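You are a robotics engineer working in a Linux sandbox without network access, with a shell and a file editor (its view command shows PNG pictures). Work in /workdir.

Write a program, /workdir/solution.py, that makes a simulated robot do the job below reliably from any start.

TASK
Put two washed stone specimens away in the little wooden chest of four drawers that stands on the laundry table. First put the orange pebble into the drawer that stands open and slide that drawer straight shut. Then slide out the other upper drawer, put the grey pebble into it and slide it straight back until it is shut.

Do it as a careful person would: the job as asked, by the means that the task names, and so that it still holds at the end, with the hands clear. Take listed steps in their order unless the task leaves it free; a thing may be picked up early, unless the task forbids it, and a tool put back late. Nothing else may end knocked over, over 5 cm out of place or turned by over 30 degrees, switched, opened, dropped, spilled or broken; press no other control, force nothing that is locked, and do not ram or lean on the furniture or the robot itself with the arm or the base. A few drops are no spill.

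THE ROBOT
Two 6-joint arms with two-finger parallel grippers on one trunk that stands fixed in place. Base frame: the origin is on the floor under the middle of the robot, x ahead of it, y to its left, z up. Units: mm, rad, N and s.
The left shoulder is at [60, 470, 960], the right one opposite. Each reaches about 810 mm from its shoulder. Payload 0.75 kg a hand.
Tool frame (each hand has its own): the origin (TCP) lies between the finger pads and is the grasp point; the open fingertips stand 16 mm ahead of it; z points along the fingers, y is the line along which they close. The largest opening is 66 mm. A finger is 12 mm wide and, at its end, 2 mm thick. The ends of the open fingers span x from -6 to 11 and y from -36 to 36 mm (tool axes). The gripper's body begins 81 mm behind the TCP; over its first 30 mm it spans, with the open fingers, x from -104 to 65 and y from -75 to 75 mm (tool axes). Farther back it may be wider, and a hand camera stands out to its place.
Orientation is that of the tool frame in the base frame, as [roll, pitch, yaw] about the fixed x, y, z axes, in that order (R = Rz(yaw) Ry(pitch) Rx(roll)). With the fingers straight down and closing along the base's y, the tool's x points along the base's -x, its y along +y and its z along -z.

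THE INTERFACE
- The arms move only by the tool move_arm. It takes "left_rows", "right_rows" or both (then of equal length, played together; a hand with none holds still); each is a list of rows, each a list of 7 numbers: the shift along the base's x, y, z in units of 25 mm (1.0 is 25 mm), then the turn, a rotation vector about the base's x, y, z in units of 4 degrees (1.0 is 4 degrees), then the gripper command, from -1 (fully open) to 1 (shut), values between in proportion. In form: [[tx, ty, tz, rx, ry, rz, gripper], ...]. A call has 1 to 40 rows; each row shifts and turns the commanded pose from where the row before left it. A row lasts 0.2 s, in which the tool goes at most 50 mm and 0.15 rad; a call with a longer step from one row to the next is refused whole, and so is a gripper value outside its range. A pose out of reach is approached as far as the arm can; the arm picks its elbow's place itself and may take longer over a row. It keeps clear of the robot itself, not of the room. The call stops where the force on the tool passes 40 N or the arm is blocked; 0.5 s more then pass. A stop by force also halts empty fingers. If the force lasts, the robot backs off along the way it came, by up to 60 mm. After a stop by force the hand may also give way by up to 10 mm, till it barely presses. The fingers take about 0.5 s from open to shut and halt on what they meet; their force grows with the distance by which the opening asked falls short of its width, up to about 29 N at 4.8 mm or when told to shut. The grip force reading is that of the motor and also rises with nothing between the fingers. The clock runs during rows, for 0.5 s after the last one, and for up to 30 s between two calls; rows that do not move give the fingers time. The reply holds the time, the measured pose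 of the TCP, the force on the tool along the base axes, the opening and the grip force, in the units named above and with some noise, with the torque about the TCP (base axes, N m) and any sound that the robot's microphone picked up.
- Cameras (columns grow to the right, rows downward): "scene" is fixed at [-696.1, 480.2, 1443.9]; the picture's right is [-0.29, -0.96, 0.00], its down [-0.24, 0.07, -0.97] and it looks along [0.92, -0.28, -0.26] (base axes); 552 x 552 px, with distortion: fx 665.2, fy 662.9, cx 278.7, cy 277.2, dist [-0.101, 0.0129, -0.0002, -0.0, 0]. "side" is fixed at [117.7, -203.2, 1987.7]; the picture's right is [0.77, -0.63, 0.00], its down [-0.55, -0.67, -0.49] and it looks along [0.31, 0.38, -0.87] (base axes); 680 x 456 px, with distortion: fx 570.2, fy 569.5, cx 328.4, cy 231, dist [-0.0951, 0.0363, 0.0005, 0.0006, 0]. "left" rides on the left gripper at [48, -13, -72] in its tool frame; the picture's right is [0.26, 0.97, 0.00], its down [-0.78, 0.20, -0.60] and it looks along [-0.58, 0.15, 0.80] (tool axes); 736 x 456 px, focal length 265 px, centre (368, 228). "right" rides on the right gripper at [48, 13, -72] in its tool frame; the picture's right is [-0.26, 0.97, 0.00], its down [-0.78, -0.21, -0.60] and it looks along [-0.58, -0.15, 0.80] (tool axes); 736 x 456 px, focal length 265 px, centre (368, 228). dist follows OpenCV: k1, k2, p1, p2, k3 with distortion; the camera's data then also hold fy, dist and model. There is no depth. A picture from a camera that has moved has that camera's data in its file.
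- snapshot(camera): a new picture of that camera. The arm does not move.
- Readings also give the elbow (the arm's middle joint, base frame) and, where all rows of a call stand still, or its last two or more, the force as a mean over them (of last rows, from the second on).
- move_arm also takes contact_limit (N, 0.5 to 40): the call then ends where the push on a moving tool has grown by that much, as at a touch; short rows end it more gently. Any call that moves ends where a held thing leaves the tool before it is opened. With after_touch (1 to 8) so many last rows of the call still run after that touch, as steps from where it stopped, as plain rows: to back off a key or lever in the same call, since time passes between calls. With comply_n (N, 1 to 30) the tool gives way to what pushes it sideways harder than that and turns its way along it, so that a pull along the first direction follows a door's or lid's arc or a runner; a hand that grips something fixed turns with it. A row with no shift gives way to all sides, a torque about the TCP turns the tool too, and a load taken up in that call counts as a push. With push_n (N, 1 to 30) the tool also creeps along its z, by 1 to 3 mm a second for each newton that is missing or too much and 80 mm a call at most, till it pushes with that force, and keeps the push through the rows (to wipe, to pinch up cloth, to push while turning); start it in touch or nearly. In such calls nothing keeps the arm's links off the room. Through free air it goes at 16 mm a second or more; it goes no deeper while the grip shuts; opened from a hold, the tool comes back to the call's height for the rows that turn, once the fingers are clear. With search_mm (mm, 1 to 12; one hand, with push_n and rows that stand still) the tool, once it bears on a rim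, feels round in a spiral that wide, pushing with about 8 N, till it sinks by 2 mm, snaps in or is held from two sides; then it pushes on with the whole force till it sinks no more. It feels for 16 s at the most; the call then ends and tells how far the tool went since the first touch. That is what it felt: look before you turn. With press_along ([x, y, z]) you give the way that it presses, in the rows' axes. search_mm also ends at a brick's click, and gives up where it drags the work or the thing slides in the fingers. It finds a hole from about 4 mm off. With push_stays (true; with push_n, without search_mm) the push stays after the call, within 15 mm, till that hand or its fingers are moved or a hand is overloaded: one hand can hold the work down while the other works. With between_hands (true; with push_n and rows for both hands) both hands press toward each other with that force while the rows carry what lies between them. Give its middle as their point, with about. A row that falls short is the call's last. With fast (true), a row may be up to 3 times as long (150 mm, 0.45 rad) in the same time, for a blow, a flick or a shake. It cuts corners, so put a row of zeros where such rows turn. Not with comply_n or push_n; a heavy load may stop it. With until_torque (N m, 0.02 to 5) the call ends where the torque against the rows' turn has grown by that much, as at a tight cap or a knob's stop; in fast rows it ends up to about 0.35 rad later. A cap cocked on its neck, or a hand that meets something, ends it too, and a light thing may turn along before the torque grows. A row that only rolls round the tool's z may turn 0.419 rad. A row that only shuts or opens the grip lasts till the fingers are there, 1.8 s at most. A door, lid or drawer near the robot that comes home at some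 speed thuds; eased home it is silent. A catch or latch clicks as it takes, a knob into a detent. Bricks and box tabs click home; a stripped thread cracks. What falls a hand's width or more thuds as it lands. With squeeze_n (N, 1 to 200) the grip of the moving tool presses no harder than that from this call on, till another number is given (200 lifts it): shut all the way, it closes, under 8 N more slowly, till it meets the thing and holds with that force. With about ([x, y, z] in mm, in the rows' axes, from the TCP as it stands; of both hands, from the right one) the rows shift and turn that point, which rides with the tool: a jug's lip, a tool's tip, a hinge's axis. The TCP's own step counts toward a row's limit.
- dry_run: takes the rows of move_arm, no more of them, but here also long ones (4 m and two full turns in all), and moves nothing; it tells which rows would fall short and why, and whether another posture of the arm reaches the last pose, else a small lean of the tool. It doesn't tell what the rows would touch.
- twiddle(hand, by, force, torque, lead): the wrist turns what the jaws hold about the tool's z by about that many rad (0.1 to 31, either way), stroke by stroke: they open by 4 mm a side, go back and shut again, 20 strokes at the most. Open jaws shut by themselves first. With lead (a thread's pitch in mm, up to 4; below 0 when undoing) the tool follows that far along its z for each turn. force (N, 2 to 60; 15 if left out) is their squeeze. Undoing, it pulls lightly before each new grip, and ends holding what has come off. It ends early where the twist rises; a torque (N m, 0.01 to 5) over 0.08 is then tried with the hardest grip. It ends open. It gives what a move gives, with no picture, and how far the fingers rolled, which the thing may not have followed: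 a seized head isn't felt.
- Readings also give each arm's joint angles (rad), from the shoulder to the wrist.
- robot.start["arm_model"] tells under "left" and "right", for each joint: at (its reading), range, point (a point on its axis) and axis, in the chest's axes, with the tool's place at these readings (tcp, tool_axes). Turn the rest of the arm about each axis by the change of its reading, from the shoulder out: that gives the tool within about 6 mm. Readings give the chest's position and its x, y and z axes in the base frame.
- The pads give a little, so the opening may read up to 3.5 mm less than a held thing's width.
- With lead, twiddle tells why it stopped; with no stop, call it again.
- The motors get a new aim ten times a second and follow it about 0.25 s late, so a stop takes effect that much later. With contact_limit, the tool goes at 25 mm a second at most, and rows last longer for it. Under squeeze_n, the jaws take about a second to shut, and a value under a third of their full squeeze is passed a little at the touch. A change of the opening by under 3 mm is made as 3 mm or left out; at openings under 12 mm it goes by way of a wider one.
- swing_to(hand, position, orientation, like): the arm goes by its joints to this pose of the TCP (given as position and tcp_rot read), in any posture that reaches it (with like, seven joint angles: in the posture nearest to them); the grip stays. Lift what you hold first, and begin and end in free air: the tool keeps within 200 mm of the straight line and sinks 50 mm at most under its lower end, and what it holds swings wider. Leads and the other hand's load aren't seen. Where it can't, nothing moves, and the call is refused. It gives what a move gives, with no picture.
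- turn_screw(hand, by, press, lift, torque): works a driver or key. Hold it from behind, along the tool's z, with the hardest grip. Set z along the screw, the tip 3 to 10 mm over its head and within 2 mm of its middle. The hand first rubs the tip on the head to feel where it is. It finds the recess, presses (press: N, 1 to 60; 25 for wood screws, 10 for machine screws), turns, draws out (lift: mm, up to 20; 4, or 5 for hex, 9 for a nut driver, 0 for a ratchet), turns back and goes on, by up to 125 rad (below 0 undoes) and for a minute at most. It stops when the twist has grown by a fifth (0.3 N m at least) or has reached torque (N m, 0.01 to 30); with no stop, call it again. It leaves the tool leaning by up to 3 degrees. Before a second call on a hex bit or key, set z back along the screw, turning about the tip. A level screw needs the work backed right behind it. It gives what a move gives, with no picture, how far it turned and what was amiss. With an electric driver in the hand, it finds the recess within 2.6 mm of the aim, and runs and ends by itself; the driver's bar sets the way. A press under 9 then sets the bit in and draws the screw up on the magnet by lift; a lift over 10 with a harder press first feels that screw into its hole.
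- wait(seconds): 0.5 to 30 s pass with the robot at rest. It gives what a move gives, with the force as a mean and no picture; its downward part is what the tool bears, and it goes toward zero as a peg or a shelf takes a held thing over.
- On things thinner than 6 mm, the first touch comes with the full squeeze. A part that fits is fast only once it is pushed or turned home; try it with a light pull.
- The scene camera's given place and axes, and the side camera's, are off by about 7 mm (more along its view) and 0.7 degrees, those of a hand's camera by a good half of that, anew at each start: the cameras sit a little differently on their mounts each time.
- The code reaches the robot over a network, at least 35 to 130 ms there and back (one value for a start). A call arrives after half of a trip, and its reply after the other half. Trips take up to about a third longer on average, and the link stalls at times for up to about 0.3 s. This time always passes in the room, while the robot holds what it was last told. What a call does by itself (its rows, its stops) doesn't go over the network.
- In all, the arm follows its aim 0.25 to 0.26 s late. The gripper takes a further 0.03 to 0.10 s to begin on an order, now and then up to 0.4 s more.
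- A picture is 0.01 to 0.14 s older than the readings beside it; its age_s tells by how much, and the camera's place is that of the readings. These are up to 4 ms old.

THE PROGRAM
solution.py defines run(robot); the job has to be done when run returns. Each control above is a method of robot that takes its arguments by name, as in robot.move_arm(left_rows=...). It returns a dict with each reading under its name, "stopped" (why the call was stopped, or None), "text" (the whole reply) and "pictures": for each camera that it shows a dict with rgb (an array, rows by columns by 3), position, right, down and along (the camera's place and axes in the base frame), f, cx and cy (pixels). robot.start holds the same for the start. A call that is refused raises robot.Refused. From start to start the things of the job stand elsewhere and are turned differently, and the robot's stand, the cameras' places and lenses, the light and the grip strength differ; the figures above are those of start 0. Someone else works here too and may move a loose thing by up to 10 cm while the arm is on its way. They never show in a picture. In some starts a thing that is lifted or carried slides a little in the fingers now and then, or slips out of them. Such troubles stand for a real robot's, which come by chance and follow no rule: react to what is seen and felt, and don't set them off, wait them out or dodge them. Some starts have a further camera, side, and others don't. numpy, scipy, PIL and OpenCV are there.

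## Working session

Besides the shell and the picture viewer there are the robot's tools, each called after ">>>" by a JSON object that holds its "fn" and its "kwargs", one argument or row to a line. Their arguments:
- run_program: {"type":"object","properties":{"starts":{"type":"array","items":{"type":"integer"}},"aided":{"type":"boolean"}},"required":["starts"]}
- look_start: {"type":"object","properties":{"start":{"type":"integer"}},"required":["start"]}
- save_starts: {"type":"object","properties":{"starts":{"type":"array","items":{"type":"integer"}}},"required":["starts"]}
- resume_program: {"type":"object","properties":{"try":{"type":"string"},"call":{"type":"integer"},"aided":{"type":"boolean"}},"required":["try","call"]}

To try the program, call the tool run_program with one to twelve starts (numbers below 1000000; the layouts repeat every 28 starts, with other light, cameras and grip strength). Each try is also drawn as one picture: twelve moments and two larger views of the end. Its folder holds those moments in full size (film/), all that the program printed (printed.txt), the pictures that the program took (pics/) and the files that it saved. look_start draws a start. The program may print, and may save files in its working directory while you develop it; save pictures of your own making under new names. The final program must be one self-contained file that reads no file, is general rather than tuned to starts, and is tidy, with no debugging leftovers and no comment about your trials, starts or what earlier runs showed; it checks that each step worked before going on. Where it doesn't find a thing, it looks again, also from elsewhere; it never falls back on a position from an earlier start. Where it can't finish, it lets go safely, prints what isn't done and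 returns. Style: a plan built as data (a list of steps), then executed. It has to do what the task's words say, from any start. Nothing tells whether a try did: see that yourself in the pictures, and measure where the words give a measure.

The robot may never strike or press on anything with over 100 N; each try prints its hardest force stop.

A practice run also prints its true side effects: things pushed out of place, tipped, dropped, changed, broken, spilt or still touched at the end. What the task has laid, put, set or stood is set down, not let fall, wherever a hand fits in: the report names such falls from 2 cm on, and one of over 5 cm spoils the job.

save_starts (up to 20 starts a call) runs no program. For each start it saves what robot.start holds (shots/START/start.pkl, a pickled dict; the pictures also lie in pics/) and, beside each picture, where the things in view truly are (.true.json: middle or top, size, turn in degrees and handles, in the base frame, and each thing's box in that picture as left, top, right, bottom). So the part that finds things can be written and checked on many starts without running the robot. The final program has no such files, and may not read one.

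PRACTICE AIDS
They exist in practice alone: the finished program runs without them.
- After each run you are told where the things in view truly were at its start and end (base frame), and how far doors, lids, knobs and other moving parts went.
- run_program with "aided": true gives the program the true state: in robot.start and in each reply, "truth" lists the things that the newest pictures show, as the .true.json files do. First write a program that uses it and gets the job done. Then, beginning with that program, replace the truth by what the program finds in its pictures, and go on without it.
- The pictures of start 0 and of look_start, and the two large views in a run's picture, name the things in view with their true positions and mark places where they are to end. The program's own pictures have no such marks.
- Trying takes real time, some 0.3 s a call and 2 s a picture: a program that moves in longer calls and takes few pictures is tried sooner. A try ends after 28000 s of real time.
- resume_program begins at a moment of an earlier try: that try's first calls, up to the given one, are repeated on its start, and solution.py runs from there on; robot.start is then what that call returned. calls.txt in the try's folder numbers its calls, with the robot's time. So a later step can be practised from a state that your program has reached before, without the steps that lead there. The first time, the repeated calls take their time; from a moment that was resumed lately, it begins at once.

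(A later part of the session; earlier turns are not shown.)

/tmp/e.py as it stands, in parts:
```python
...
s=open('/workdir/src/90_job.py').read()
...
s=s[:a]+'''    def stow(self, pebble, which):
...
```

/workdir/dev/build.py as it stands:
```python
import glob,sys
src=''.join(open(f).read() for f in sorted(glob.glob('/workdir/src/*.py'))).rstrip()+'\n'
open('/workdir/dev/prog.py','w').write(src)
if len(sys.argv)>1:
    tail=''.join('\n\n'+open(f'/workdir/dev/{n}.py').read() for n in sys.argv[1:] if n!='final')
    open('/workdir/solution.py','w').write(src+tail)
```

>>> {"fn": "run_program", "kwargs": {
  "starts": [7,14,11,26,27,1],
  "aided": true
}}

```text
start 7: the program ran to its end; ended at 428 s after 197 calls; force stops 0; side effects: none; picture: runs/017_start7/film.png
truly, at the start (base frame, mm): agate pebble middle [510.0, -97.0, 910.0], turned 29.0 degrees; upper right drawer of the little chest top [553.0, 66.0, 980.0], turned -90.0 degrees; little chest upper right drawer middle [552.0, 66.0, 1001.0], slid to 55.0 (shut 0.0, open 55.0); little chest upper left drawer middle [607.0, 173.0, 1001.0], slid to 0.0 (shut 0.0, open 55.0); granite pebble middle [401.0, 330.0, 915.0], turned -8.0 degrees; upper left drawer of the little chest top [608.0, 173.0, 980.0], turned -90.0 degrees; spray bottle trigger middle [350.0, -403.0, 1125.0], turned to -0.0 degrees (shut 0.0, open 20.0); spray bottle middle [350.0, -440.0, 1035.0], turned -90.0 degrees; fuse box cover middle [330.0, 634.0, 1357.0], turned to -0.0 degrees (shut 0.0, open 100.0); fuse box oven breaker middle [420.0, 655.0, 1379.0], turned to 28.0 degrees (shut -28.0, open 28.0); laundry table left drawer middle [416.0, 332.0, 798.0], slid to 0.0 (shut 0.0, open 270.0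); iron heat dial middle [650.0, -315.0, 979.0], turned to 0.0 degrees (shut 0.0, open 270.0); mussel shell middle [489.0, -190.0, 910.0], turned -90.0 degrees; iron middle [650.0, -300.0, 976.0], turned -90.0 degrees
truly, at the end (base frame, mm): agate pebble middle [601.0, 49.0, 990.0], turned 52.0 degrees; upper right drawer of the little chest top [618.0, 60.0, 980.0], turned -88.0 degrees; little chest upper right drawer middle [617.0, 60.0, 1001.0], slid to 0.1 (shut 0.0, open 55.0); little chest upper left drawer middle [613.0, 167.0, 1001.0], slid to 0.4 (shut 0.0, open 55.0); granite pebble middle [617.0, 164.0, 994.0], turned -32.0 degrees; upper left drawer of the little chest top [613.0, 167.0, 980.0], turned -88.0 degrees; spray bottle trigger middle [350.0, -403.0, 1125.0], turned to -0.0 degrees (shut 0.0, open 20.0); spray bottle middle [350.0, -440.0, 1035.0], turned -90.0 degrees; fuse box cover middle [330.0, 634.0, 1357.0], turned to -0.0 degrees (shut 0.0, open 100.0); fuse box oven breaker middle [420.0, 655.0, 1379.0], turned to 28.0 degrees (shut -28.0, open 28.0)
truly, parts that move: little chest upper right drawer slides from 0 (shut) to 55 (open) mm: 55 at the start, -0 to 55 on the way, 0.1 at the end; little chest upper left drawer slides from 0 (shut) to 55 (open) mm: 0 at the start, 0 to 54.7 on the way, 0.4 at the end; spray bottle trigger turns from 0 (shut) to 20 (open) degrees: -0 at the start, -0 to -0 on the way, -0 at the end; fuse box cover turns from 0 (shut) to 100 (open) degrees: -0 at the start, -0 to -0 on the way, -0 at the end; fuse box oven breaker turns from -28 (shut) to 28 (open) degrees: 28 at the start, 28 to 28 on the way, 28 at the end; laundry table left drawer slides from 0 (shut) to 270 (open) mm: 0 at the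 start, 0 to 0 on the way, 0 at the end; iron heat dial turns from 0 (shut) to 270 (open) degrees: 0 at the start, 0 to 0 on the way, 0 at the end; little chest lower left drawer slides from 0 (shut) to 55 (open) mm: 0 at the start, 0 to 0 on the way, 0 at the end
put the orange pebble into the open drawer: the orange pebble is no longer seen where it lay
put the grey pebble into it: the grey pebble is no longer seen where it lay
Done: both pebbles are in their drawers, and the drawers are shut.
real 1469 s

start 14: the program ran to its end; ended at 697 s after 314 calls; force stops 0; side effects: desk stone was dropped, not set down; desk stone was dropped, not set down; picture: runs/017_start14/film.png
truly, at the start (base frame, mm): agate pebble middle [289.0, -184.0, 910.0], turned 41.0 degrees; upper right drawer of the little chest top [553.0, 16.0, 980.0], turned -90.0 degrees; little chest upper right drawer middle [552.0, 16.0, 1001.0], slid to 55.0 (shut 0.0, open 55.0); little chest upper left drawer middle [607.0, 123.0, 1001.0], slid to 0.0 (shut 0.0, open 55.0); granite pebble middle [443.0, 167.0, 915.0], turned 16.0 degrees; spray bottle trigger middle [350.0, -453.0, 1125.0], turned to -0.0 degrees (shut 0.0, open 20.0); spray bottle middle [350.0, -490.0, 1035.0], turned -90.0 degrees; fuse box cover middle [330.0, 584.0, 1357.0], turned to -0.0 degrees (shut 0.0, open 100.0); fuse box main breaker middle [214.0, 600.0, 1381.0], turned to 28.0 degrees (shut -28.0, open 28.0); iron heat dial middle [650.0, -365.0, 979.0], turned to 0.0 degrees (shut 0.0, open 270.0); mussel shell middle [439.0, -178.0, 910.0], turned -90.0 degrees; iron middle [650.0, -350.0, 976.0], turned -90.0 degrees
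truly, at the end (base frame, mm): agate pebble middle [612.0, 1.0, 989.0], turned -69.0 degrees; upper right drawer of the little chest top [615.0, 12.0, 980.0], turned -90.0 degrees; little chest upper right drawer middle [614.0, 12.0, 1001.0], slid to 0.1 (shut 0.0, open 55.0); little chest upper left drawer middle [614.0, 119.0, 1001.0], slid to 0.0 (shut 0.0, open 55.0); granite pebble middle [623.0, 115.0, 994.0], turned -138.0 degrees; spray bottle trigger middle [350.0, -453.0, 1125.0], turned to -0.0 degrees (shut 0.0, open 20.0); fuse box cover middle [330.0, 584.0, 1357.0], turned to -0.0 degrees (shut 0.0, open 100.0); fuse box main breaker middle [214.0, 600.0, 1381.0], turned to 28.0 degrees (shut -28.0, open 28.0); spray bottle middle [350.0, -490.0, 1035.0], turned -90.0 degrees; mussel shell middle [439.0, -178.0, 910.0], turned -90.0 degrees
truly, parts that move: little chest upper right drawer slides from 0 (shut) to 55 (open) mm: 55 at the start, -0 to 55 on the way, 0.1 at the end; little chest upper left drawer slides from 0 (shut) to 55 (open) mm: 0 at the start, 0 to 55 on the way, 0 at the end; spray bottle trigger turns from 0 (shut) to 20 (open) degrees: -0 at the start, -0 to -0 on the way, -0 at the end; fuse box cover turns from 0 (shut) to 100 (open) degrees: -0 at the start, -0 to -0 on the way, -0 at the end; fuse box main breaker turns from -28 (shut) to 28 (open) degrees: 28 at the start, 28 to 28 on the way, 28 at the end; iron heat dial turns from 0 (shut) to 270 (open) degrees: 0 at the start, 0 to 0 on the way, 0 at the end; little chest lower left drawer slides from 0 (shut) to 55 (open) mm: 0 at the start, 0 to 0 on the way, 0 at the end; little chest lower right drawer slides from 0 (shut) to 55 (open) mm: 0 at the start, 0 to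 0 on the way, 0 at the end
put the orange pebble into the open drawer: test drop
put the grey pebble into it: test drop
put the grey pebble into it: the grey pebble lies under the drawer, which has to be out of the way first
put the grey pebble into it: the grey pebble is no longer seen where it lay
Done: both pebbles are in their drawers, and the drawers are shut.
real 2479 s

start 11: the program ran to its end; ended at 389 s after 187 calls; force stops 0; side effects: none; picture: runs/017_start11/film.png
truly, at the start (base frame, mm): agate pebble middle [326.0, 27.0, 910.0], turned -27.0 degrees; upper right drawer of the little chest top [553.0, 16.0, 980.0], turned -90.0 degrees; little chest upper right drawer middle [552.0, 16.0, 1001.0], slid to 55.0 (shut 0.0, open 55.0); little chest upper left drawer middle [607.0, 123.0, 1001.0], slid to 0.0 (shut 0.0, open 55.0); granite pebble middle [531.0, 367.0, 915.0], turned 151.0 degrees; upper left drawer of the little chest top [608.0, 123.0, 980.0], turned -90.0 degrees; spray bottle trigger middle [350.0, -453.0, 1125.0], turned to -0.0 degrees (shut 0.0, open 20.0); spray bottle middle [350.0, -490.0, 1035.0], turned -90.0 degrees; fuse box cover middle [330.0, 584.0, 1357.0], turned to -0.0 degrees (shut 0.0, open 100.0); fuse box sockets breaker middle [258.0, 605.0, 1379.0], turned to 28.0 degrees (shut -28.0, open 28.0); fuse box lights breaker middle [240.0, 605.0, 1379.0], turned to 28.0 degrees (shut -28.0, open 28.0); fuse box main breaker middle [214.0, 600.0, 1381.0], turned to 28.0 degrees (shut -28.0, open 28.0); fuse box oven breaker middle [420.0, 605.0, 1379.0], turned to 28.0 degrees (shut -28.0, open 28.0); iron heat dial middle [650.0, -365.0, 979.0], turned to 0.0 degrees (shut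 0.0, open 270.0); iron middle [650.0, -350.0, 976.0], turned -90.0 degrees
truly, at the end (base frame, mm): agate pebble middle [625.0, 2.0, 990.0], turned 35.0 degrees; little chest upper right drawer middle [612.0, 13.0, 1001.0], slid to 0.3 (shut 0.0, open 55.0); little chest upper left drawer middle [611.0, 120.0, 1001.0], slid to 0.0 (shut 0.0, open 55.0); granite pebble middle [626.0, 114.0, 994.0], turned 123.0 degrees; upper left drawer of the little chest top [611.0, 120.0, 980.0], turned -89.0 degrees; spray bottle trigger middle [350.0, -453.0, 1125.0], turned to -0.0 degrees (shut 0.0, open 20.0); fuse box cover middle [330.0, 584.0, 1357.0], turned to -0.0 degrees (shut 0.0, open 100.0); fuse box sockets breaker middle [258.0, 605.0, 1379.0], turned to 28.0 degrees (shut -28.0, open 28.0); fuse box lights breaker middle [240.0, 605.0, 1379.0], turned to 28.0 degrees (shut -28.0, open 28.0); fuse box main breaker middle [214.0, 600.0, 1381.0], turned to 28.0 degrees (shut -28.0, open 28.0); spray bottle middle [350.0, -490.0, 1035.0], turned -90.0 degrees; fuse box oven breaker middle [420.0, 605.0, 1379.0], turned to 28.0 degrees (shut -28.0, open 28.0)
truly, parts that move: little chest upper right drawer slides from 0 (shut) to 55 (open) mm: 55 at the start, -0 to 55 on the way, 0.3 at the end; little chest upper left drawer slides from 0 (shut) to 55 (open) mm: 0 at the start, 0 to 55 on the way, 0 at the end; spray bottle trigger turns from 0 (shut) to 20 (open) degrees: -0 at the start, -0 to -0 on the way, -0 at the end; fuse box cover turns from 0 (shut) to 100 (open) degrees: -0 at the start, -0 to -0 on the way, -0 at the end; fuse box sockets breaker turns from -28 (shut) to 28 (open) degrees: 28 at the start, 28 to 28 on the way, 28 at the end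; fuse box lights breaker turns from -28 (shut) to 28 (open) degrees: 28 at the start, 28 to 28 on the way, 28 at the end; fuse box main breaker turns from -28 (shut) to 28 (open) degrees: 28 at the start, 28 to 28 on the way, 28 at the end; fuse box oven breaker turns from -28 (shut) to 28 (open) degrees: 28 at the start, 28 to 28 on the way, 28 at the end
put the orange pebble into the open drawer: the orange pebble is no longer seen where it lay
put the grey pebble into it: the grey pebble is no longer seen where it lay
Done: both pebbles are in their drawers, and the drawers are shut.
real 1365 s

start 26: the program ran to its end; ended at 377 s after 172 calls; force stops 0; side effects: none; picture: runs/017_start26/film.png
truly, at the start (base frame, mm): agate pebble middle [368.0, -41.0, 910.0], turned 49.0 degrees; upper right drawer of the little chest top [553.0, 16.0, 980.0], turned -90.0 degrees; little chest upper right drawer middle [552.0, 16.0, 1001.0], slid to 55.0 (shut 0.0, open 55.0); little chest upper left drawer middle [607.0, 123.0, 1001.0], slid to 0.0 (shut 0.0, open 55.0); granite pebble middle [369.0, 173.0, 915.0], turned 72.0 degrees; upper left drawer of the little chest top [608.0, 123.0, 980.0], turned -90.0 degrees; spray bottle trigger middle [350.0, -453.0, 1125.0], turned to -0.0 degrees (shut 0.0, open 20.0); spray bottle middle [350.0, -490.0, 1035.0], turned -90.0 degrees; fuse box cover middle [330.0, 584.0, 1357.0], turned to -0.0 degrees (shut 0.0, open 100.0); fuse box sockets breaker middle [258.0, 605.0, 1379.0], turned to 28.0 degrees (shut -28.0, open 28.0); fuse box lights breaker middle [240.0, 605.0, 1379.0], turned to 28.0 degrees (shut -28.0, open 28.0); fuse box main breaker middle [214.0, 600.0, 1381.0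], turned to 28.0 degrees (shut -28.0, open 28.0); iron heat dial middle [650.0, -365.0, 979.0], turned to 0.0 degrees (shut 0.0, open 270.0); iron middle [650.0, -350.0, 976.0], turned -90.0 degrees
truly, at the end (base frame, mm): agate pebble middle [621.0, 5.0, 990.0], turned 167.0 degrees; little chest upper right drawer middle [611.0, 14.0, 1001.0], slid to 0.1 (shut 0.0, open 55.0); little chest upper left drawer middle [610.0, 121.0, 1001.0], slid to 0.1 (shut 0.0, open 55.0); granite pebble middle [626.0, 114.0, 994.0], turned 143.0 degrees; upper left drawer of the little chest top [610.0, 121.0, 980.0], turned -89.0 degrees; spray bottle trigger middle [350.0, -453.0, 1125.0], turned to -0.0 degrees (shut 0.0, open 20.0); fuse box cover middle [330.0, 584.0, 1357.0], turned to -0.0 degrees (shut 0.0, open 100.0); fuse box sockets breaker middle [258.0, 605.0, 1379.0], turned to 28.0 degrees (shut -28.0, open 28.0); fuse box lights breaker middle [240.0, 605.0, 1379.0], turned to 28.0 degrees (shut -28.0, open 28.0); spray bottle middle [350.0, -490.0, 1035.0], turned -90.0 degrees
truly, parts that move: little chest upper right drawer slides from 0 (shut) to 55 (open) mm: 55 at the start, -0 to 55 on the way, 0.1 at the end; little chest upper left drawer slides from 0 (shut) to 55 (open) mm: 0 at the start, 0 to 55 on the way, 0.1 at the end; spray bottle trigger turns from 0 (shut) to 20 (open) degrees: -0 at the start, -0 to -0 on the way, -0 at the end; fuse box cover turns from 0 (shut) to 100 (open) degrees: -0 at the start, -0 to -0 on the way, -0 at the end; fuse box sockets breaker turns from -28 (shut) to 28 (open) degrees: 28 at the start, 28 to 28 on the way, 28 at the end; fuse box lights breaker turns from -28 (shut) to 28 (open) degrees: 28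 at the start, 28 to 28 on the way, 28 at the end; fuse box main breaker turns from -28 (shut) to 28 (open) degrees: 28 at the start, 28 to 28 on the way, 28 at the end; iron heat dial turns from 0 (shut) to 270 (open) degrees: 0 at the start, 0 to 0 on the way, 0 at the end
Done: both pebbles are in their drawers, and the drawers are shut.
real 1301 s

start 27: the program ran to its end; ended at 450 s after 224 calls; force stops 0; side effects: none; picture: runs/017_start27/film.png
truly, at the start (base frame, mm): agate pebble middle [272.0, -86.0, 910.0], turned -39.0 degrees; upper right drawer of the little chest top [553.0, 16.0, 980.0], turned -90.0 degrees; little chest upper right drawer middle [552.0, 16.0, 1001.0], slid to 55.0 (shut 0.0, open 55.0); little chest upper left drawer middle [607.0, 123.0, 1001.0], slid to 0.0 (shut 0.0, open 55.0); granite pebble middle [272.0, 237.0, 915.0], turned 10.0 degrees; spray bottle trigger middle [350.0, -453.0, 1125.0], turned to -0.0 degrees (shut 0.0, open 20.0); spray bottle middle [350.0, -490.0, 1035.0], turned -90.0 degrees; fuse box cover middle [330.0, 584.0, 1357.0], turned to -0.0 degrees (shut 0.0, open 100.0); fuse box main breaker middle [214.0, 600.0, 1381.0], turned to 28.0 degrees (shut -28.0, open 28.0); mussel shell middle [359.0, -178.0, 910.0], turned -90.0 degrees; iron heat dial middle [650.0, -365.0, 979.0], turned to 0.0 degrees (shut 0.0, open 270.0); iron middle [650.0, -350.0, 976.0], turned -90.0 degrees
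truly, at the end (base frame, mm): agate pebble middle [624.0, 5.0, 990.0], turned -12.0 degrees; little chest upper right drawer middle [615.0, 11.0, 1001.0], slid to 0.0 (shut 0.0, open 55.0); little chest upper left drawer middle [612.0, 118.0, 1001.0], slid to 0.0 (shut 0.0, open 55.0); granite pebble middle [620.0, 109.0, 994.0], turned 13.0 degrees; upper left drawer of the little chest top [612.0, 118.0, 980.0], turned -88.0 degrees; spray bottle trigger middle [350.0, -453.0, 1125.0], turned to -0.0 degrees (shut 0.0, open 20.0); fuse box cover middle [330.0, 584.0, 1357.0], turned to -0.0 degrees (shut 0.0, open 100.0); spray bottle middle [350.0, -490.0, 1035.0], turned -90.0 degrees; mussel shell middle [359.0, -178.0, 910.0], turned -90.0 degrees
truly, parts that move: little chest upper right drawer slides from 0 (shut) to 55 (open) mm: 55 at the start, -0 to 55 on the way, 0 at the end; little chest upper left drawer slides from 0 (shut) to 55 (open) mm: 0 at the start, 0 to 55 on the way, 0 at the end; spray bottle trigger turns from 0 (shut) to 20 (open) degrees: -0 at the start, -0 to -0 on the way, -0 at the end; fuse box cover turns from 0 (shut) to 100 (open) degrees: -0 at the start, -0 to -0 on the way, -0 at the end; fuse box main breaker turns from -28 (shut) to 28 (open) degrees: 28 at the start, 28 to 28 on the way, 28 at the end; iron heat dial turns from 0 (shut) to 270 (open) degrees: 0 at the start, 0 to 0 on the way, 0 at the end; little chest lower left drawer slides from 0 (shut) to 55 (open) mm: 0 at the start, 0 to 0 on the way, 0 at the end; little chest lower right drawer slides from 0 (shut) to 55 (open) mm: 0 at the start, 0 to 0 on the way, 0 at the end
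put the orange pebble into the open drawer: the fingers have no proper hold on the orange pebble
put the grey pebble into it: the fingers have no proper hold on the grey pebble
Done: both pebbles are in their drawers, and the drawers are shut.
real 1588 s

start 1: the program ran to its end; ended at 405 s after 196 calls; force stops 0; side effects: none; picture: runs/017_start1/film.png
truly, at the start (base frame, mm): agate pebble middle [369.0, 18.0, 910.0], turned -86.0 degrees; upper right drawer of the little chest top [553.0, 16.0, 980.0], turned -90.0 degrees; little chest upper right drawer middle [552.0, 16.0, 1001.0], slid to 55.0 (shut 0.0, open 55.0); little chest upper left drawer middle [607.0, 123.0, 1001.0], slid to 0.0 (shut 0.0, open 55.0); granite pebble middle [358.0, 186.0, 915.0], turned -103.0 degrees; spray bottle trigger middle [350.0, -453.0, 1125.0], turned to -0.0 degrees (shut 0.0, open 20.0); spray bottle middle [350.0, -490.0, 1035.0], turned -90.0 degrees; fuse box cover middle [330.0, 584.0, 1357.0], turned to -0.0 degrees (shut 0.0, open 100.0); fuse box main breaker middle [214.0, 600.0, 1381.0], turned to 28.0 degrees (shut -28.0, open 28.0); iron heat dial middle [650.0, -365.0, 979.0], turned to 0.0 degrees (shut 0.0, open 270.0); iron middle [650.0, -350.0, 976.0], turned -90.0 degrees
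truly, at the end (base frame, mm): agate pebble middle [617.0, 6.0, 990.0], turned 3.0 degrees; upper right drawer of the little chest top [611.0, 15.0, 980.0], turned -91.0 degrees; little chest upper right drawer middle [610.0, 15.0, 1001.0], slid to 0.1 (shut 0.0, open 55.0); little chest upper left drawer middle [611.0, 122.0, 1001.0], slid to 0.0 (shut 0.0, open 55.0); granite pebble middle [624.0, 118.0, 994.0], turned -54.0 degrees; spray bottle trigger middle [350.0, -453.0, 1125.0], turned to -0.0 degrees (shut 0.0, open 20.0); fuse box cover middle [330.0, 584.0, 1357.0], turned to -0.0 degrees (shut 0.0, open 100.0); spray bottle middle [350.0, -490.0, 1035.0], turned -90.0 degrees
truly, parts that move: little chest upper right drawer slides from 0 (shut) to 55 (open) mm: 55 at the start, -0 to 55 on the way, 0.1 at the end; little chest upper left drawer slides from 0 (shut) to 55 (open) mm: 0 at the start, 0 to 54.4 on the way, 0 at the end; spray bottle trigger turns from 0 (shut) to 20 (open) degrees: -0 at the start, -0 to -0 on the way, -0 at the end; fuse box cover turns from 0 (shut) to 100 (open) degrees: -0 at the start, -0 to -0 on the way, -0 at the end; fuse box main breaker turns from -28 (shut) to 28 (open) degrees: 28 at the start, 28 to 28 on the way, 28 at the end; iron heat dial turns from 0 (shut) to 270 (open) degrees: 0 at the start, 0 to 0 on the way, 0 at the end; little chest lower left drawer slides from 0 (shut) to 55 (open) mm: 0 at the start, 0 to 0 on the way, 0 at the end; little chest lower right drawer slides from 0 (shut) to 55 (open) mm: 0 at the start, 0 to 0 on the way, 0 at the end
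put the orange pebble into the open drawer: the fingers have no proper hold on the orange pebble
put the grey pebble into it: the grey pebble is no longer seen where it lay
put the grey pebble into it: the fingers have no proper hold on the grey pebble
Done: both pebbles are in their drawers, and the drawers are shut.
real 1432 s
```

```bash
cd /workdir && cp -r src dev/src_017 && python3 dev/build.py final && cmp solution.py dev/prog.py && wc solution.py && awk 'length>120' solution.py | wc -l && grep -n "open(\|pickle\|truth\|print(\|#" solution.py | cut -c1-150 && python3 -c "
import importlib.util as u;s=u.spec_from_file_location('s','solution.py');m=u.module_from_spec(s);s.loader.exec_module(m);print([p[0] for p in m.PLAN])"
```

```text
 1651  8532 76567 solution.py
0
16:# ------------------------------------------------------------------------------------ geometry
93:# ------------------------------------------------------------------------------- the robot's build
149:# ------------------------------------------------------------------------------- the chest's build
200:# ------------------------------------------------------------------------------------ pictures
423:# -------------------------------------------------------- where the chest and the hands truly are
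581:# ------------------------------------------------------------------------------- finding the things
748:# ------------------------------------------------------------------------------------ clearances
808:# -------------------------------------------------------------------------------------- the arms
903:                    self.low[2] += 0.08  # near full stretch, the joints' friction reads as a great force
971:# ------------------------------------------------------------------------------------- planning
1154:# -------------------------------------------------------------------------------------- the job
1181:    # Moving about
1214:    # Looking
1330:    # Handling the pebbles
1458:    # Handling the drawers
1561:    # The steps
1580:            print(f"The {pebble.name} was let go in the drawer; it shows neither there nor on the table.")
1637:            print(f"{name}: {trouble}")
1649:                print("Not done: " + "; ".join(name for name, _, _ in undone))
1651:    print("Done: both pebbles are in their drawers, and the drawers are shut.")
['find the chest and its open drawer', 'put the orange pebble into the open drawer', 'slide that drawer shut', "see that the grey pebble is out of the other drawer's way", 'slide out the other upper drawer', 'put the grey pebble into it', 'slide it shut', 'take the hands clear']
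```

```bash
cd /workdir && grep -v "absorb\|follow\|plan_grasp\|open_to" runs/017_start14/trace.txt | cut -c1-170 | sed -n 1,130p
```

```text
[  0     0s] > survey_chest 
[  0     0s]  > find_chest  left [4..(35 0)]
[  9    14s]   - lock_chest  (view view view) [4..(35 0)] => True chest [570.1  62.2 901.2] yaw -0.6 o [-0.2 54.8] dragged 0 TRUE upper right:55.0 upper left :0.0
[  9    14s]  < find_chest  left [4..(35 0)] => None chest [570.1  62.2 901.2] yaw -0.6 o [-0.2 54.8]
[  9    14s] < survey_chest  => None chest [570.1  62.2 901.2] yaw -0.6 o [-0.2 54.8]
[  9    14s] > stow  orange pebble open
[  9    14s]  > find_pebble  orange pebble
[ 11    24s]   - spot  view orange pebble 0.55 => stone[ 283.4 -183.2  911.2][20.  31.7 37. ]s0.93 
[ 11    24s]  < find_pebble  orange pebble => stone[ 283.4 -183.2  911.2][20.  31.7 37. ]s0.93 chest [570.1  62.2 901.2] yaw -0.6 o [-0.2 54.8]
[ 11    24s]  > pick  orange pebble stone[ 283.4 -183.2  911.2][20.  31.7 37. ]s0.93 (left right)
[ 13    28s]   - spot  view orange pebble 0.10 => stone[ 284.3 -183.1  911.2][20.  32.7 38.6]s0.86 
[ 15    29s]   - spot  view orange pebble 0.10 => stone[ 284.  -183.5  911.2][20.  34.5 38.6]s0.83 
[ 22    41s]  < pick  orange pebble stone[ 283.4 -183.2  911.2][20.  31.7 37. ]s0.93 (left right) => None chest [570.1  62.2 901.2] yaw -0.6 o [-0.2 54.8]
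[ 22    41s]  SCENARIO drop 1
[ 24    47s] ! stow  orange pebble open Trouble('test drop')
[ 24    47s] > stow  orange pebble open
[ 24    47s]  > find_pebble  orange pebble
[ 27    51s]   - spot  view orange pebble 0.55 => None 
[ 31    55s]   - spot  view orange pebble 0.55 => stone[442.7  67.8 911.2][20.  33.  38.6]s0.89 
[ 31    55s]  < find_pebble  orange pebble => stone[442.7  67.8 911.2][20.  33.  38.6]s0.89 chest [570.1  62.2 901.2] yaw -0.6 o [-0.2 54.8]
[ 31    55s]  > pick  orange pebble stone[442.7  67.8 911.2][20.  33.  38.6]s0.89 (left right)
[ 33    64s]   - spot  view orange pebble 0.10 => stone[441.8  70.2 911.2][20.  31.4 38.6]s0.80 
[ 35    70s]   - spot  view orange pebble 0.10 => stone[440.7  64.3 911.2][20.  33.9 38.6]s0.84 
[ 40    80s]  < pick  orange pebble stone[442.7  67.8 911.2][20.  33.  38.6]s0.89 (left right) => None chest [570.1  62.2 901.2] yaw -0.6 o [-0.2 54.8]
[ 40    80s]  > lower_into  left 1
[ 42    84s]   - check_chest  left => None chest [569.9  62.2 901.2] yaw -0.6 o [-0.3 54.8] dragged 0 TRUE upper right:55.0 upper left :0.0
[ 42    84s]   - descent left fall 39
[ 44    87s]   - check_chest  left => None chest [569.6  62.8 901.3] yaw -0.4 o [-0.3 54.8] dragged 0 TRUE upper right:55.0 upper left :0.0
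[ 44    87s]   - descent left fall 39
[ 51   101s]  < lower_into  left 1 => None chest [569.6  62.8 901.3] yaw -0.4 o [-0.3 54.8]
[ 53   109s]   - roundness view  1 => 1.00 
[ 53   109s]  - is_filled  left 1 => True chest [569.5  63.3 901.1] yaw -0.6 o [-0.3 54.7] dragged 0 TRUE upper right:54.8 upper left :0.0
[ 53   109s] < stow  orange pebble open => None chest [569.5  63.3 901.1] yaw -0.6 o [-0.3 54.7]
[ 53   109s] > shut  open
[ 53   109s]  > slide  left arr 1 0
[ 56   119s]    - check_chest  left => None chest [569.8  63.9 900.9] yaw -0.4 o [-0.3 54.7] dragged 0 TRUE upper right:54.8 upper left :0.0
[ 70   145s]    - measure_drawer  left 1 [ 520.     8.1 1012.2] => None chest [569.4  62.3 901. ] yaw -0.1 o [-0.3 39. ] dragged -0 TRUE upper right:39.2 upper left :0.0
[ 70   145s]   - move_knob  left arr 1 -15.00 16.00 => True chest [569.4  62.3 901. ] yaw -0.1 o [-0.3 39. ] dragged -0 TRUE upper right:39.2 upper left :0.0
[ 72   152s]    - check_chest  left => None chest [569.3  62.8 900.9] yaw -0.0 o [-0.3 39. ] dragged -0 TRUE upper right:39.2 upper left :0.0
[ 87   180s]    - measure_drawer  left 1 [ 562.8    7.1 1012.2] => None chest [570.3  61.2 900.9] yaw 0.5 o [-0.3 -0.4] dragged 1 TRUE upper right:0.0 upper left :0.0
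[ 87   180s]   - move_knob  left arr 1 -43.48 16.00 => True chest [570.3  61.2 900.9] yaw 0.5 o [-0.3 -0.4] dragged 1 TRUE upper right:0.0 upper left :0.0
[ 87   180s]  < slide  left arr 1 0 => None chest [570.3  61.2 900.9] yaw 0.5 o [-0.3 -0.4]
[ 87   180s] < shut  open => None chest [570.3  61.2 900.9] yaw 0.5 o [-0.3 -0.4]
[ 87   180s] > make_room  grey pebble other
[ 87   180s]  > find_pebble  grey pebble
[ 89   184s]   - spot  view grey pebble 0.28 => stone[441.7 164.1 914.9][28.  32.  33.7]s0.78 
[ 89   184s]  < find_pebble  grey pebble => stone[441.7 164.1 914.9][28.  32.  33.7]s0.78 chest [570.3  61.2 900.9] yaw 0.5 o [-0.3 -0.4]
[ 89   184s] < make_room  grey pebble other => None chest [570.3  61.2 900.9] yaw 0.5 o [-0.3 -0.4]
[ 89   184s] > slide_out  other
[ 89   184s]  - plan_press right 0 => pose[ 588.8  -29.6 1066.3]t60 
[ 99   204s]  - check_chest  right => None chest [569.8  63.  900.7] yaw 0.4 o [-0.3 -0.3] dragged 1 TRUE upper right:0.0 upper left :0.0
[ 99   204s]  - plan_press right 0 => pose[ 588.2  -27.9 1066.1]t60 
[102   212s]  > slide  left arr 0 55.00
[104   220s]    - check_chest  left => None chest [569.6  63.3 900.5] yaw 0.4 o [-0.3 -0.3] dragged 1 TRUE upper right:0.0 upper left :0.0
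[118   245s]    - measure_drawer  left 0 [ 546.   118.2 1011.8] => None chest [570.3  62.9 900.5] yaw 0.5 o [14.  -0.3] dragged 1 TRUE upper right:0.0 upper left :14.9
[118   245s]   - move_knob  left arr 0 15.00 16.00 => True chest [570.3  62.9 900.5] yaw 0.5 o [14.  -0.3] dragged 1 TRUE upper right:0.0 upper left :14.9
[120   251s]    - check_chest  left => None chest [569.9  63.3 900.5] yaw 0.5 o [14.1 -0.3] dragged 1 TRUE upper right:0.0 upper left :14.9
[135   278s]    - measure_drawer  left 0 [ 506.6  117.5 1011.8] => None chest [569.9  63.2 900.5] yaw 0.5 o [52.7 -0.3] dragged 1 TRUE upper right:0.0 upper left :53.7
[135   278s]   - move_knob  left arr 0 41.04 16.00 => True chest [569.9  63.2 900.5] yaw 0.5 o [52.7 -0.3] dragged 1 TRUE upper right:0.0 upper left :53.7
[135   278s]  < slide  left arr 0 55.00 => None chest [569.9  63.2 900.5] yaw 0.5 o [52.7 -0.3]
[136   282s] < slide_out  other => None chest [569.9  63.2 900.5] yaw 0.5 o [52.7 -0.3]
[136   282s] > stow  grey pebble other
[136   282s]  > find_pebble  grey pebble
[139   290s]   - spot  view grey pebble 0.28 => stone[441.3 165.4 914.5][28.  30.4 33.7]s0.73 
[139   290s]  < find_pebble  grey pebble => stone[441.3 165.4 914.5][28.  30.4 33.7]s0.73 chest [569.9  63.2 900.5] yaw 0.5 o [52.7 -0.3]
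[139   290s]  > pick  grey pebble stone[441.3 165.4 914.5][28.  30.4 33.7]s0.73 (left)
[141   299s]   - spot  view grey pebble 0.10 => stone[442.7 166.4 914.5][28.  29.3 32.3]s0.65 
[143   302s]   - spot  view grey pebble 0.10 => stone[441.5 166.9 914.5][28.  29.3 34.5]s0.59 
[147   310s]  < pick  grey pebble stone[441.3 165.4 914.5][28.  30.4 33.7]s0.73 (left) => None chest [569.9  63.2 900.5] yaw 0.5 o [52.7 -0.3]
[147   310s]  SCENARIO drop 0
[149   320s] ! stow  grey pebble other Trouble('test drop')
[149   320s] > stow  grey pebble other
[149   320s]  > find_pebble  grey pebble
[152   323s]   - spot  view grey pebble 0.28 => stone[545.6  71.5 914.5][28.  29.3 33.2]s0.75 
[152   323s]  < find_pebble  grey pebble => stone[545.6  71.5 914.5][28.  29.3 33.2]s0.75 chest [569.9  63.2 900.5] yaw 0.5 o [52.7 -0.3]
[152   323s]  > shut  other
[152   323s]   > slide  left arr 0 0
[154   332s]     - check_chest  left => None chest [569.9  63.7 900.5] yaw 0.5 o [52.7 -0.3] dragged 1 TRUE upper right:0.0 upper left :53.7
[168   358s]     - measure_drawer  left 0 [ 523.1  118.1 1011.8] => None chest [569.4  63.3 900.5] yaw 0.3 o [38.1 -0.3] dragged 1 TRUE upper right:0.1 upper left :38.2
[168   358s]    - move_knob  left arr 0 -15.00 16.00 => True chest [569.4  63.3 900.5] yaw 0.3 o [38.1 -0.3] dragged 1 TRUE upper right:0.1 upper left :38.2
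[170   365s]     - check_chest  left => None chest [569.2  63.8 900.4] yaw 0.4 o [38.1 -0.3] dragged 1 TRUE upper right:0.1 upper left :38.2
[188   397s]     - measure_drawer  left 0 [ 561.2  116.1 1011.8] => None chest [571.7  62.1 900.5] yaw 0.4 o [-0.7 -0.3] dragged 3 TRUE upper right:0.1 upper left :0.0
[188   397s]    - move_knob  left arr 0 -42.58 16.00 => True chest [571.7  62.1 900.5] yaw 0.4 o [-0.7 -0.3] dragged 3 TRUE upper right:0.1 upper left :0.0
[188   397s]   < slide  left arr 0 0 => None chest [571.7  62.1 900.5] yaw 0.4 o [-0.7 -0.3]
[188   397s]  < shut  other => None chest [571.7  62.1 900.5] yaw 0.4 o [-0.7 -0.3]
[188   397s] ! stow  grey pebble other Trouble('the grey pebble lies under the drawer, which has to be out of the way first')
[188   397s] > stow  grey pebble other
[188   397s]  > make_room  grey pebble other
[188   397s]   > find_pebble  grey pebble
[191   402s]    - spot  view grey pebble 0.28 => stone[545.1  70.3 914.5][28.  29.2 33.2]s0.62 
[191   402s]   < find_pebble  grey pebble => stone[545.1  70.3 914.5][28.  29.2 33.2]s0.62 chest [571.7  62.1 900.5] yaw 0.4 o [-0.7 -0.3]
[191   402s]   > pick  grey pebble stone[545.1  70.3 914.5][28.  29.2 33.2]s0.62 (left right)
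[193   414s]    - spot  view grey pebble 0.10 => stone[537.9  73.3 914.5][28.  29.3 29.3]s0.22 
[195   416s]    - spot  view grey pebble 0.10 => None 
[195   416s]   ! pick  grey pebble stone[545.1  70.3 914.5][28.  29.2 33.2]s0.62 (left right) Trouble('the grey pebble is no longer seen where it lay')
[195   416s]  ! make_room  grey pebble other Trouble('the grey pebble is no longer seen where it lay')
[195   416s] ! stow  grey pebble other Trouble('the grey pebble is no longer seen where it lay')
[195   416s] > stow  grey pebble other
[195   416s]  > make_room  grey pebble other
[195   416s]   > find_pebble  grey pebble
[198   424s]    - spot  view grey pebble 0.28 => stone[544.7  70.5 914.5][28.  29.3 33. ]s0.62 
[198   424s]   < find_pebble  grey pebble => stone[544.7  70.5 914.5][28.  29.3 33. ]s0.62 chest [571.7  62.1 900.5] yaw 0.4 o [-0.7 -0.3]
[198   424s]   > pick  grey pebble stone[544.7  70.5 914.5][28.  29.3 33. ]s0.62 (left right)
[200   435s]    - spot  view grey pebble 0.10 => stone[538.1  73.8 914.5][28.  29.3 29.3]s0.13 
[202   437s]    - spot  view grey pebble 0.10 => None 
[206   446s]   < pick  grey pebble stone[544.7  70.5 914.5][28.  29.3 33. ]s0.62 (left right) => None chest [571.7  62.1 900.5] yaw 0.4 o [-0.7 -0.3]
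[206   446s]   > move_aside  left grey pebble (left)
[208   452s]    > set_down  left pose[300.  -40.  918.5]t35
[212   469s]    < set_down  left pose[300.  -40.  918.5]t35 => None chest [571.7  62.1 900.5] yaw 0.4 o [-0.7 -0.3]
[212   469s]   < move_aside  left grey pebble (left) => None chest [571.7  62.1 900.5] yaw 0.4 o [-0.7 -0.3]
[212   469s]  < make_room  grey pebble other => None chest [571.7  62.1 900.5] yaw 0.4 o [-0.7 -0.3]
[212   469s]  > slide_out  other
[212   469s]   - plan_press right 0 => pose[ 590.1  -28.7 1065.8]t60 
[217   487s]   - check_chest  right => None chest [571.6  62.  900.5] yaw 0.4 o [-0.5 -0.2] dragged 3 TRUE upper right:0.1 upper left :0.0
[217   487s]   - plan_press right 0 => pose[ 590.   -28.9 1065.9]t60 
[220   496s]   > slide  left arr 0 55.00
[222   504s]     - check_chest  left => None chest [571.6  62.1 900.4] yaw 0.4 o [-0.4 -0.3] dragged 3 TRUE upper right:0.1 upper left :0.0
[236   529s]     - measure_drawer  left 0 [ 546.9  115.9 1011.7] => None chest [573.7  62.2 900.4] yaw -0.3 o [15.1 -0.3] dragged 5 TRUE upper right:0.1 upper left :15.6
[236   529s]    - move_knob  left arr 0 15.00 16.00 => True chest [573.7  62.2 900.4] yaw -0.3 o [15.1 -0.3] dragged 5 TRUE upper right:0.1 upper left :15.6
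[238   535s]     - check_chest  left => None chest [573.3  62.5 900.4] yaw -0.3 o [15.2 -0.3] dragged 5 TRUE upper right:0.1 upper left :15.6
[255   564s]     - measure_drawer  left 0 [ 510.1  118.  1011.7] => None chest [573.3  62.2 900.4] yaw -0.2 o [53.7 -0.3] dragged 5 TRUE upper right:0.1 upper left :54.7
[255   564s]    - move_knob  left arr 0 39.90 16.00 => True chest [573.3  62.2 900.4] yaw -0.2 o [53.7 -0.3] dragged 5 TRUE upper right:0.1 upper left :54.7
[255   564s]   < slide  left arr 0 55.00 => None chest [573.3  62.2 900.4] yaw -0.2 o [53.7 -0.3]
[256   568s]  < slide_out  other => None chest [573.3  62.2 900.4] yaw -0.2 o [53.7 -0.3]
[256   568s]  > find_pebble  grey pebble
[259   577s]   - spot  view grey pebble 0.28 => stone[303.6 -44.7 914.4][28.  30.4 34.2]s0.71 
[259   577s]  < find_pebble  grey pebble => stone[303.6 -44.7 914.4][28.  30.4 34.2]s0.71 chest [573.3  62.2 900.4] yaw -0.2 o [53.7 -0.3]
[259   577s]  > pick  grey pebble stone[303.6 -44.7 914.4][28.  30.4 34.2]s0.71 (left)
[261   580s]   - spot  view grey pebble 0.10 => stone[303.  -45.1 914.4][28.  30.8 34.8]s0.72 
[263   582s]   - spot  view grey pebble 0.10 => stone[302.9 -45.7 914.4][28.  31.  35.3]s0.72 
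```

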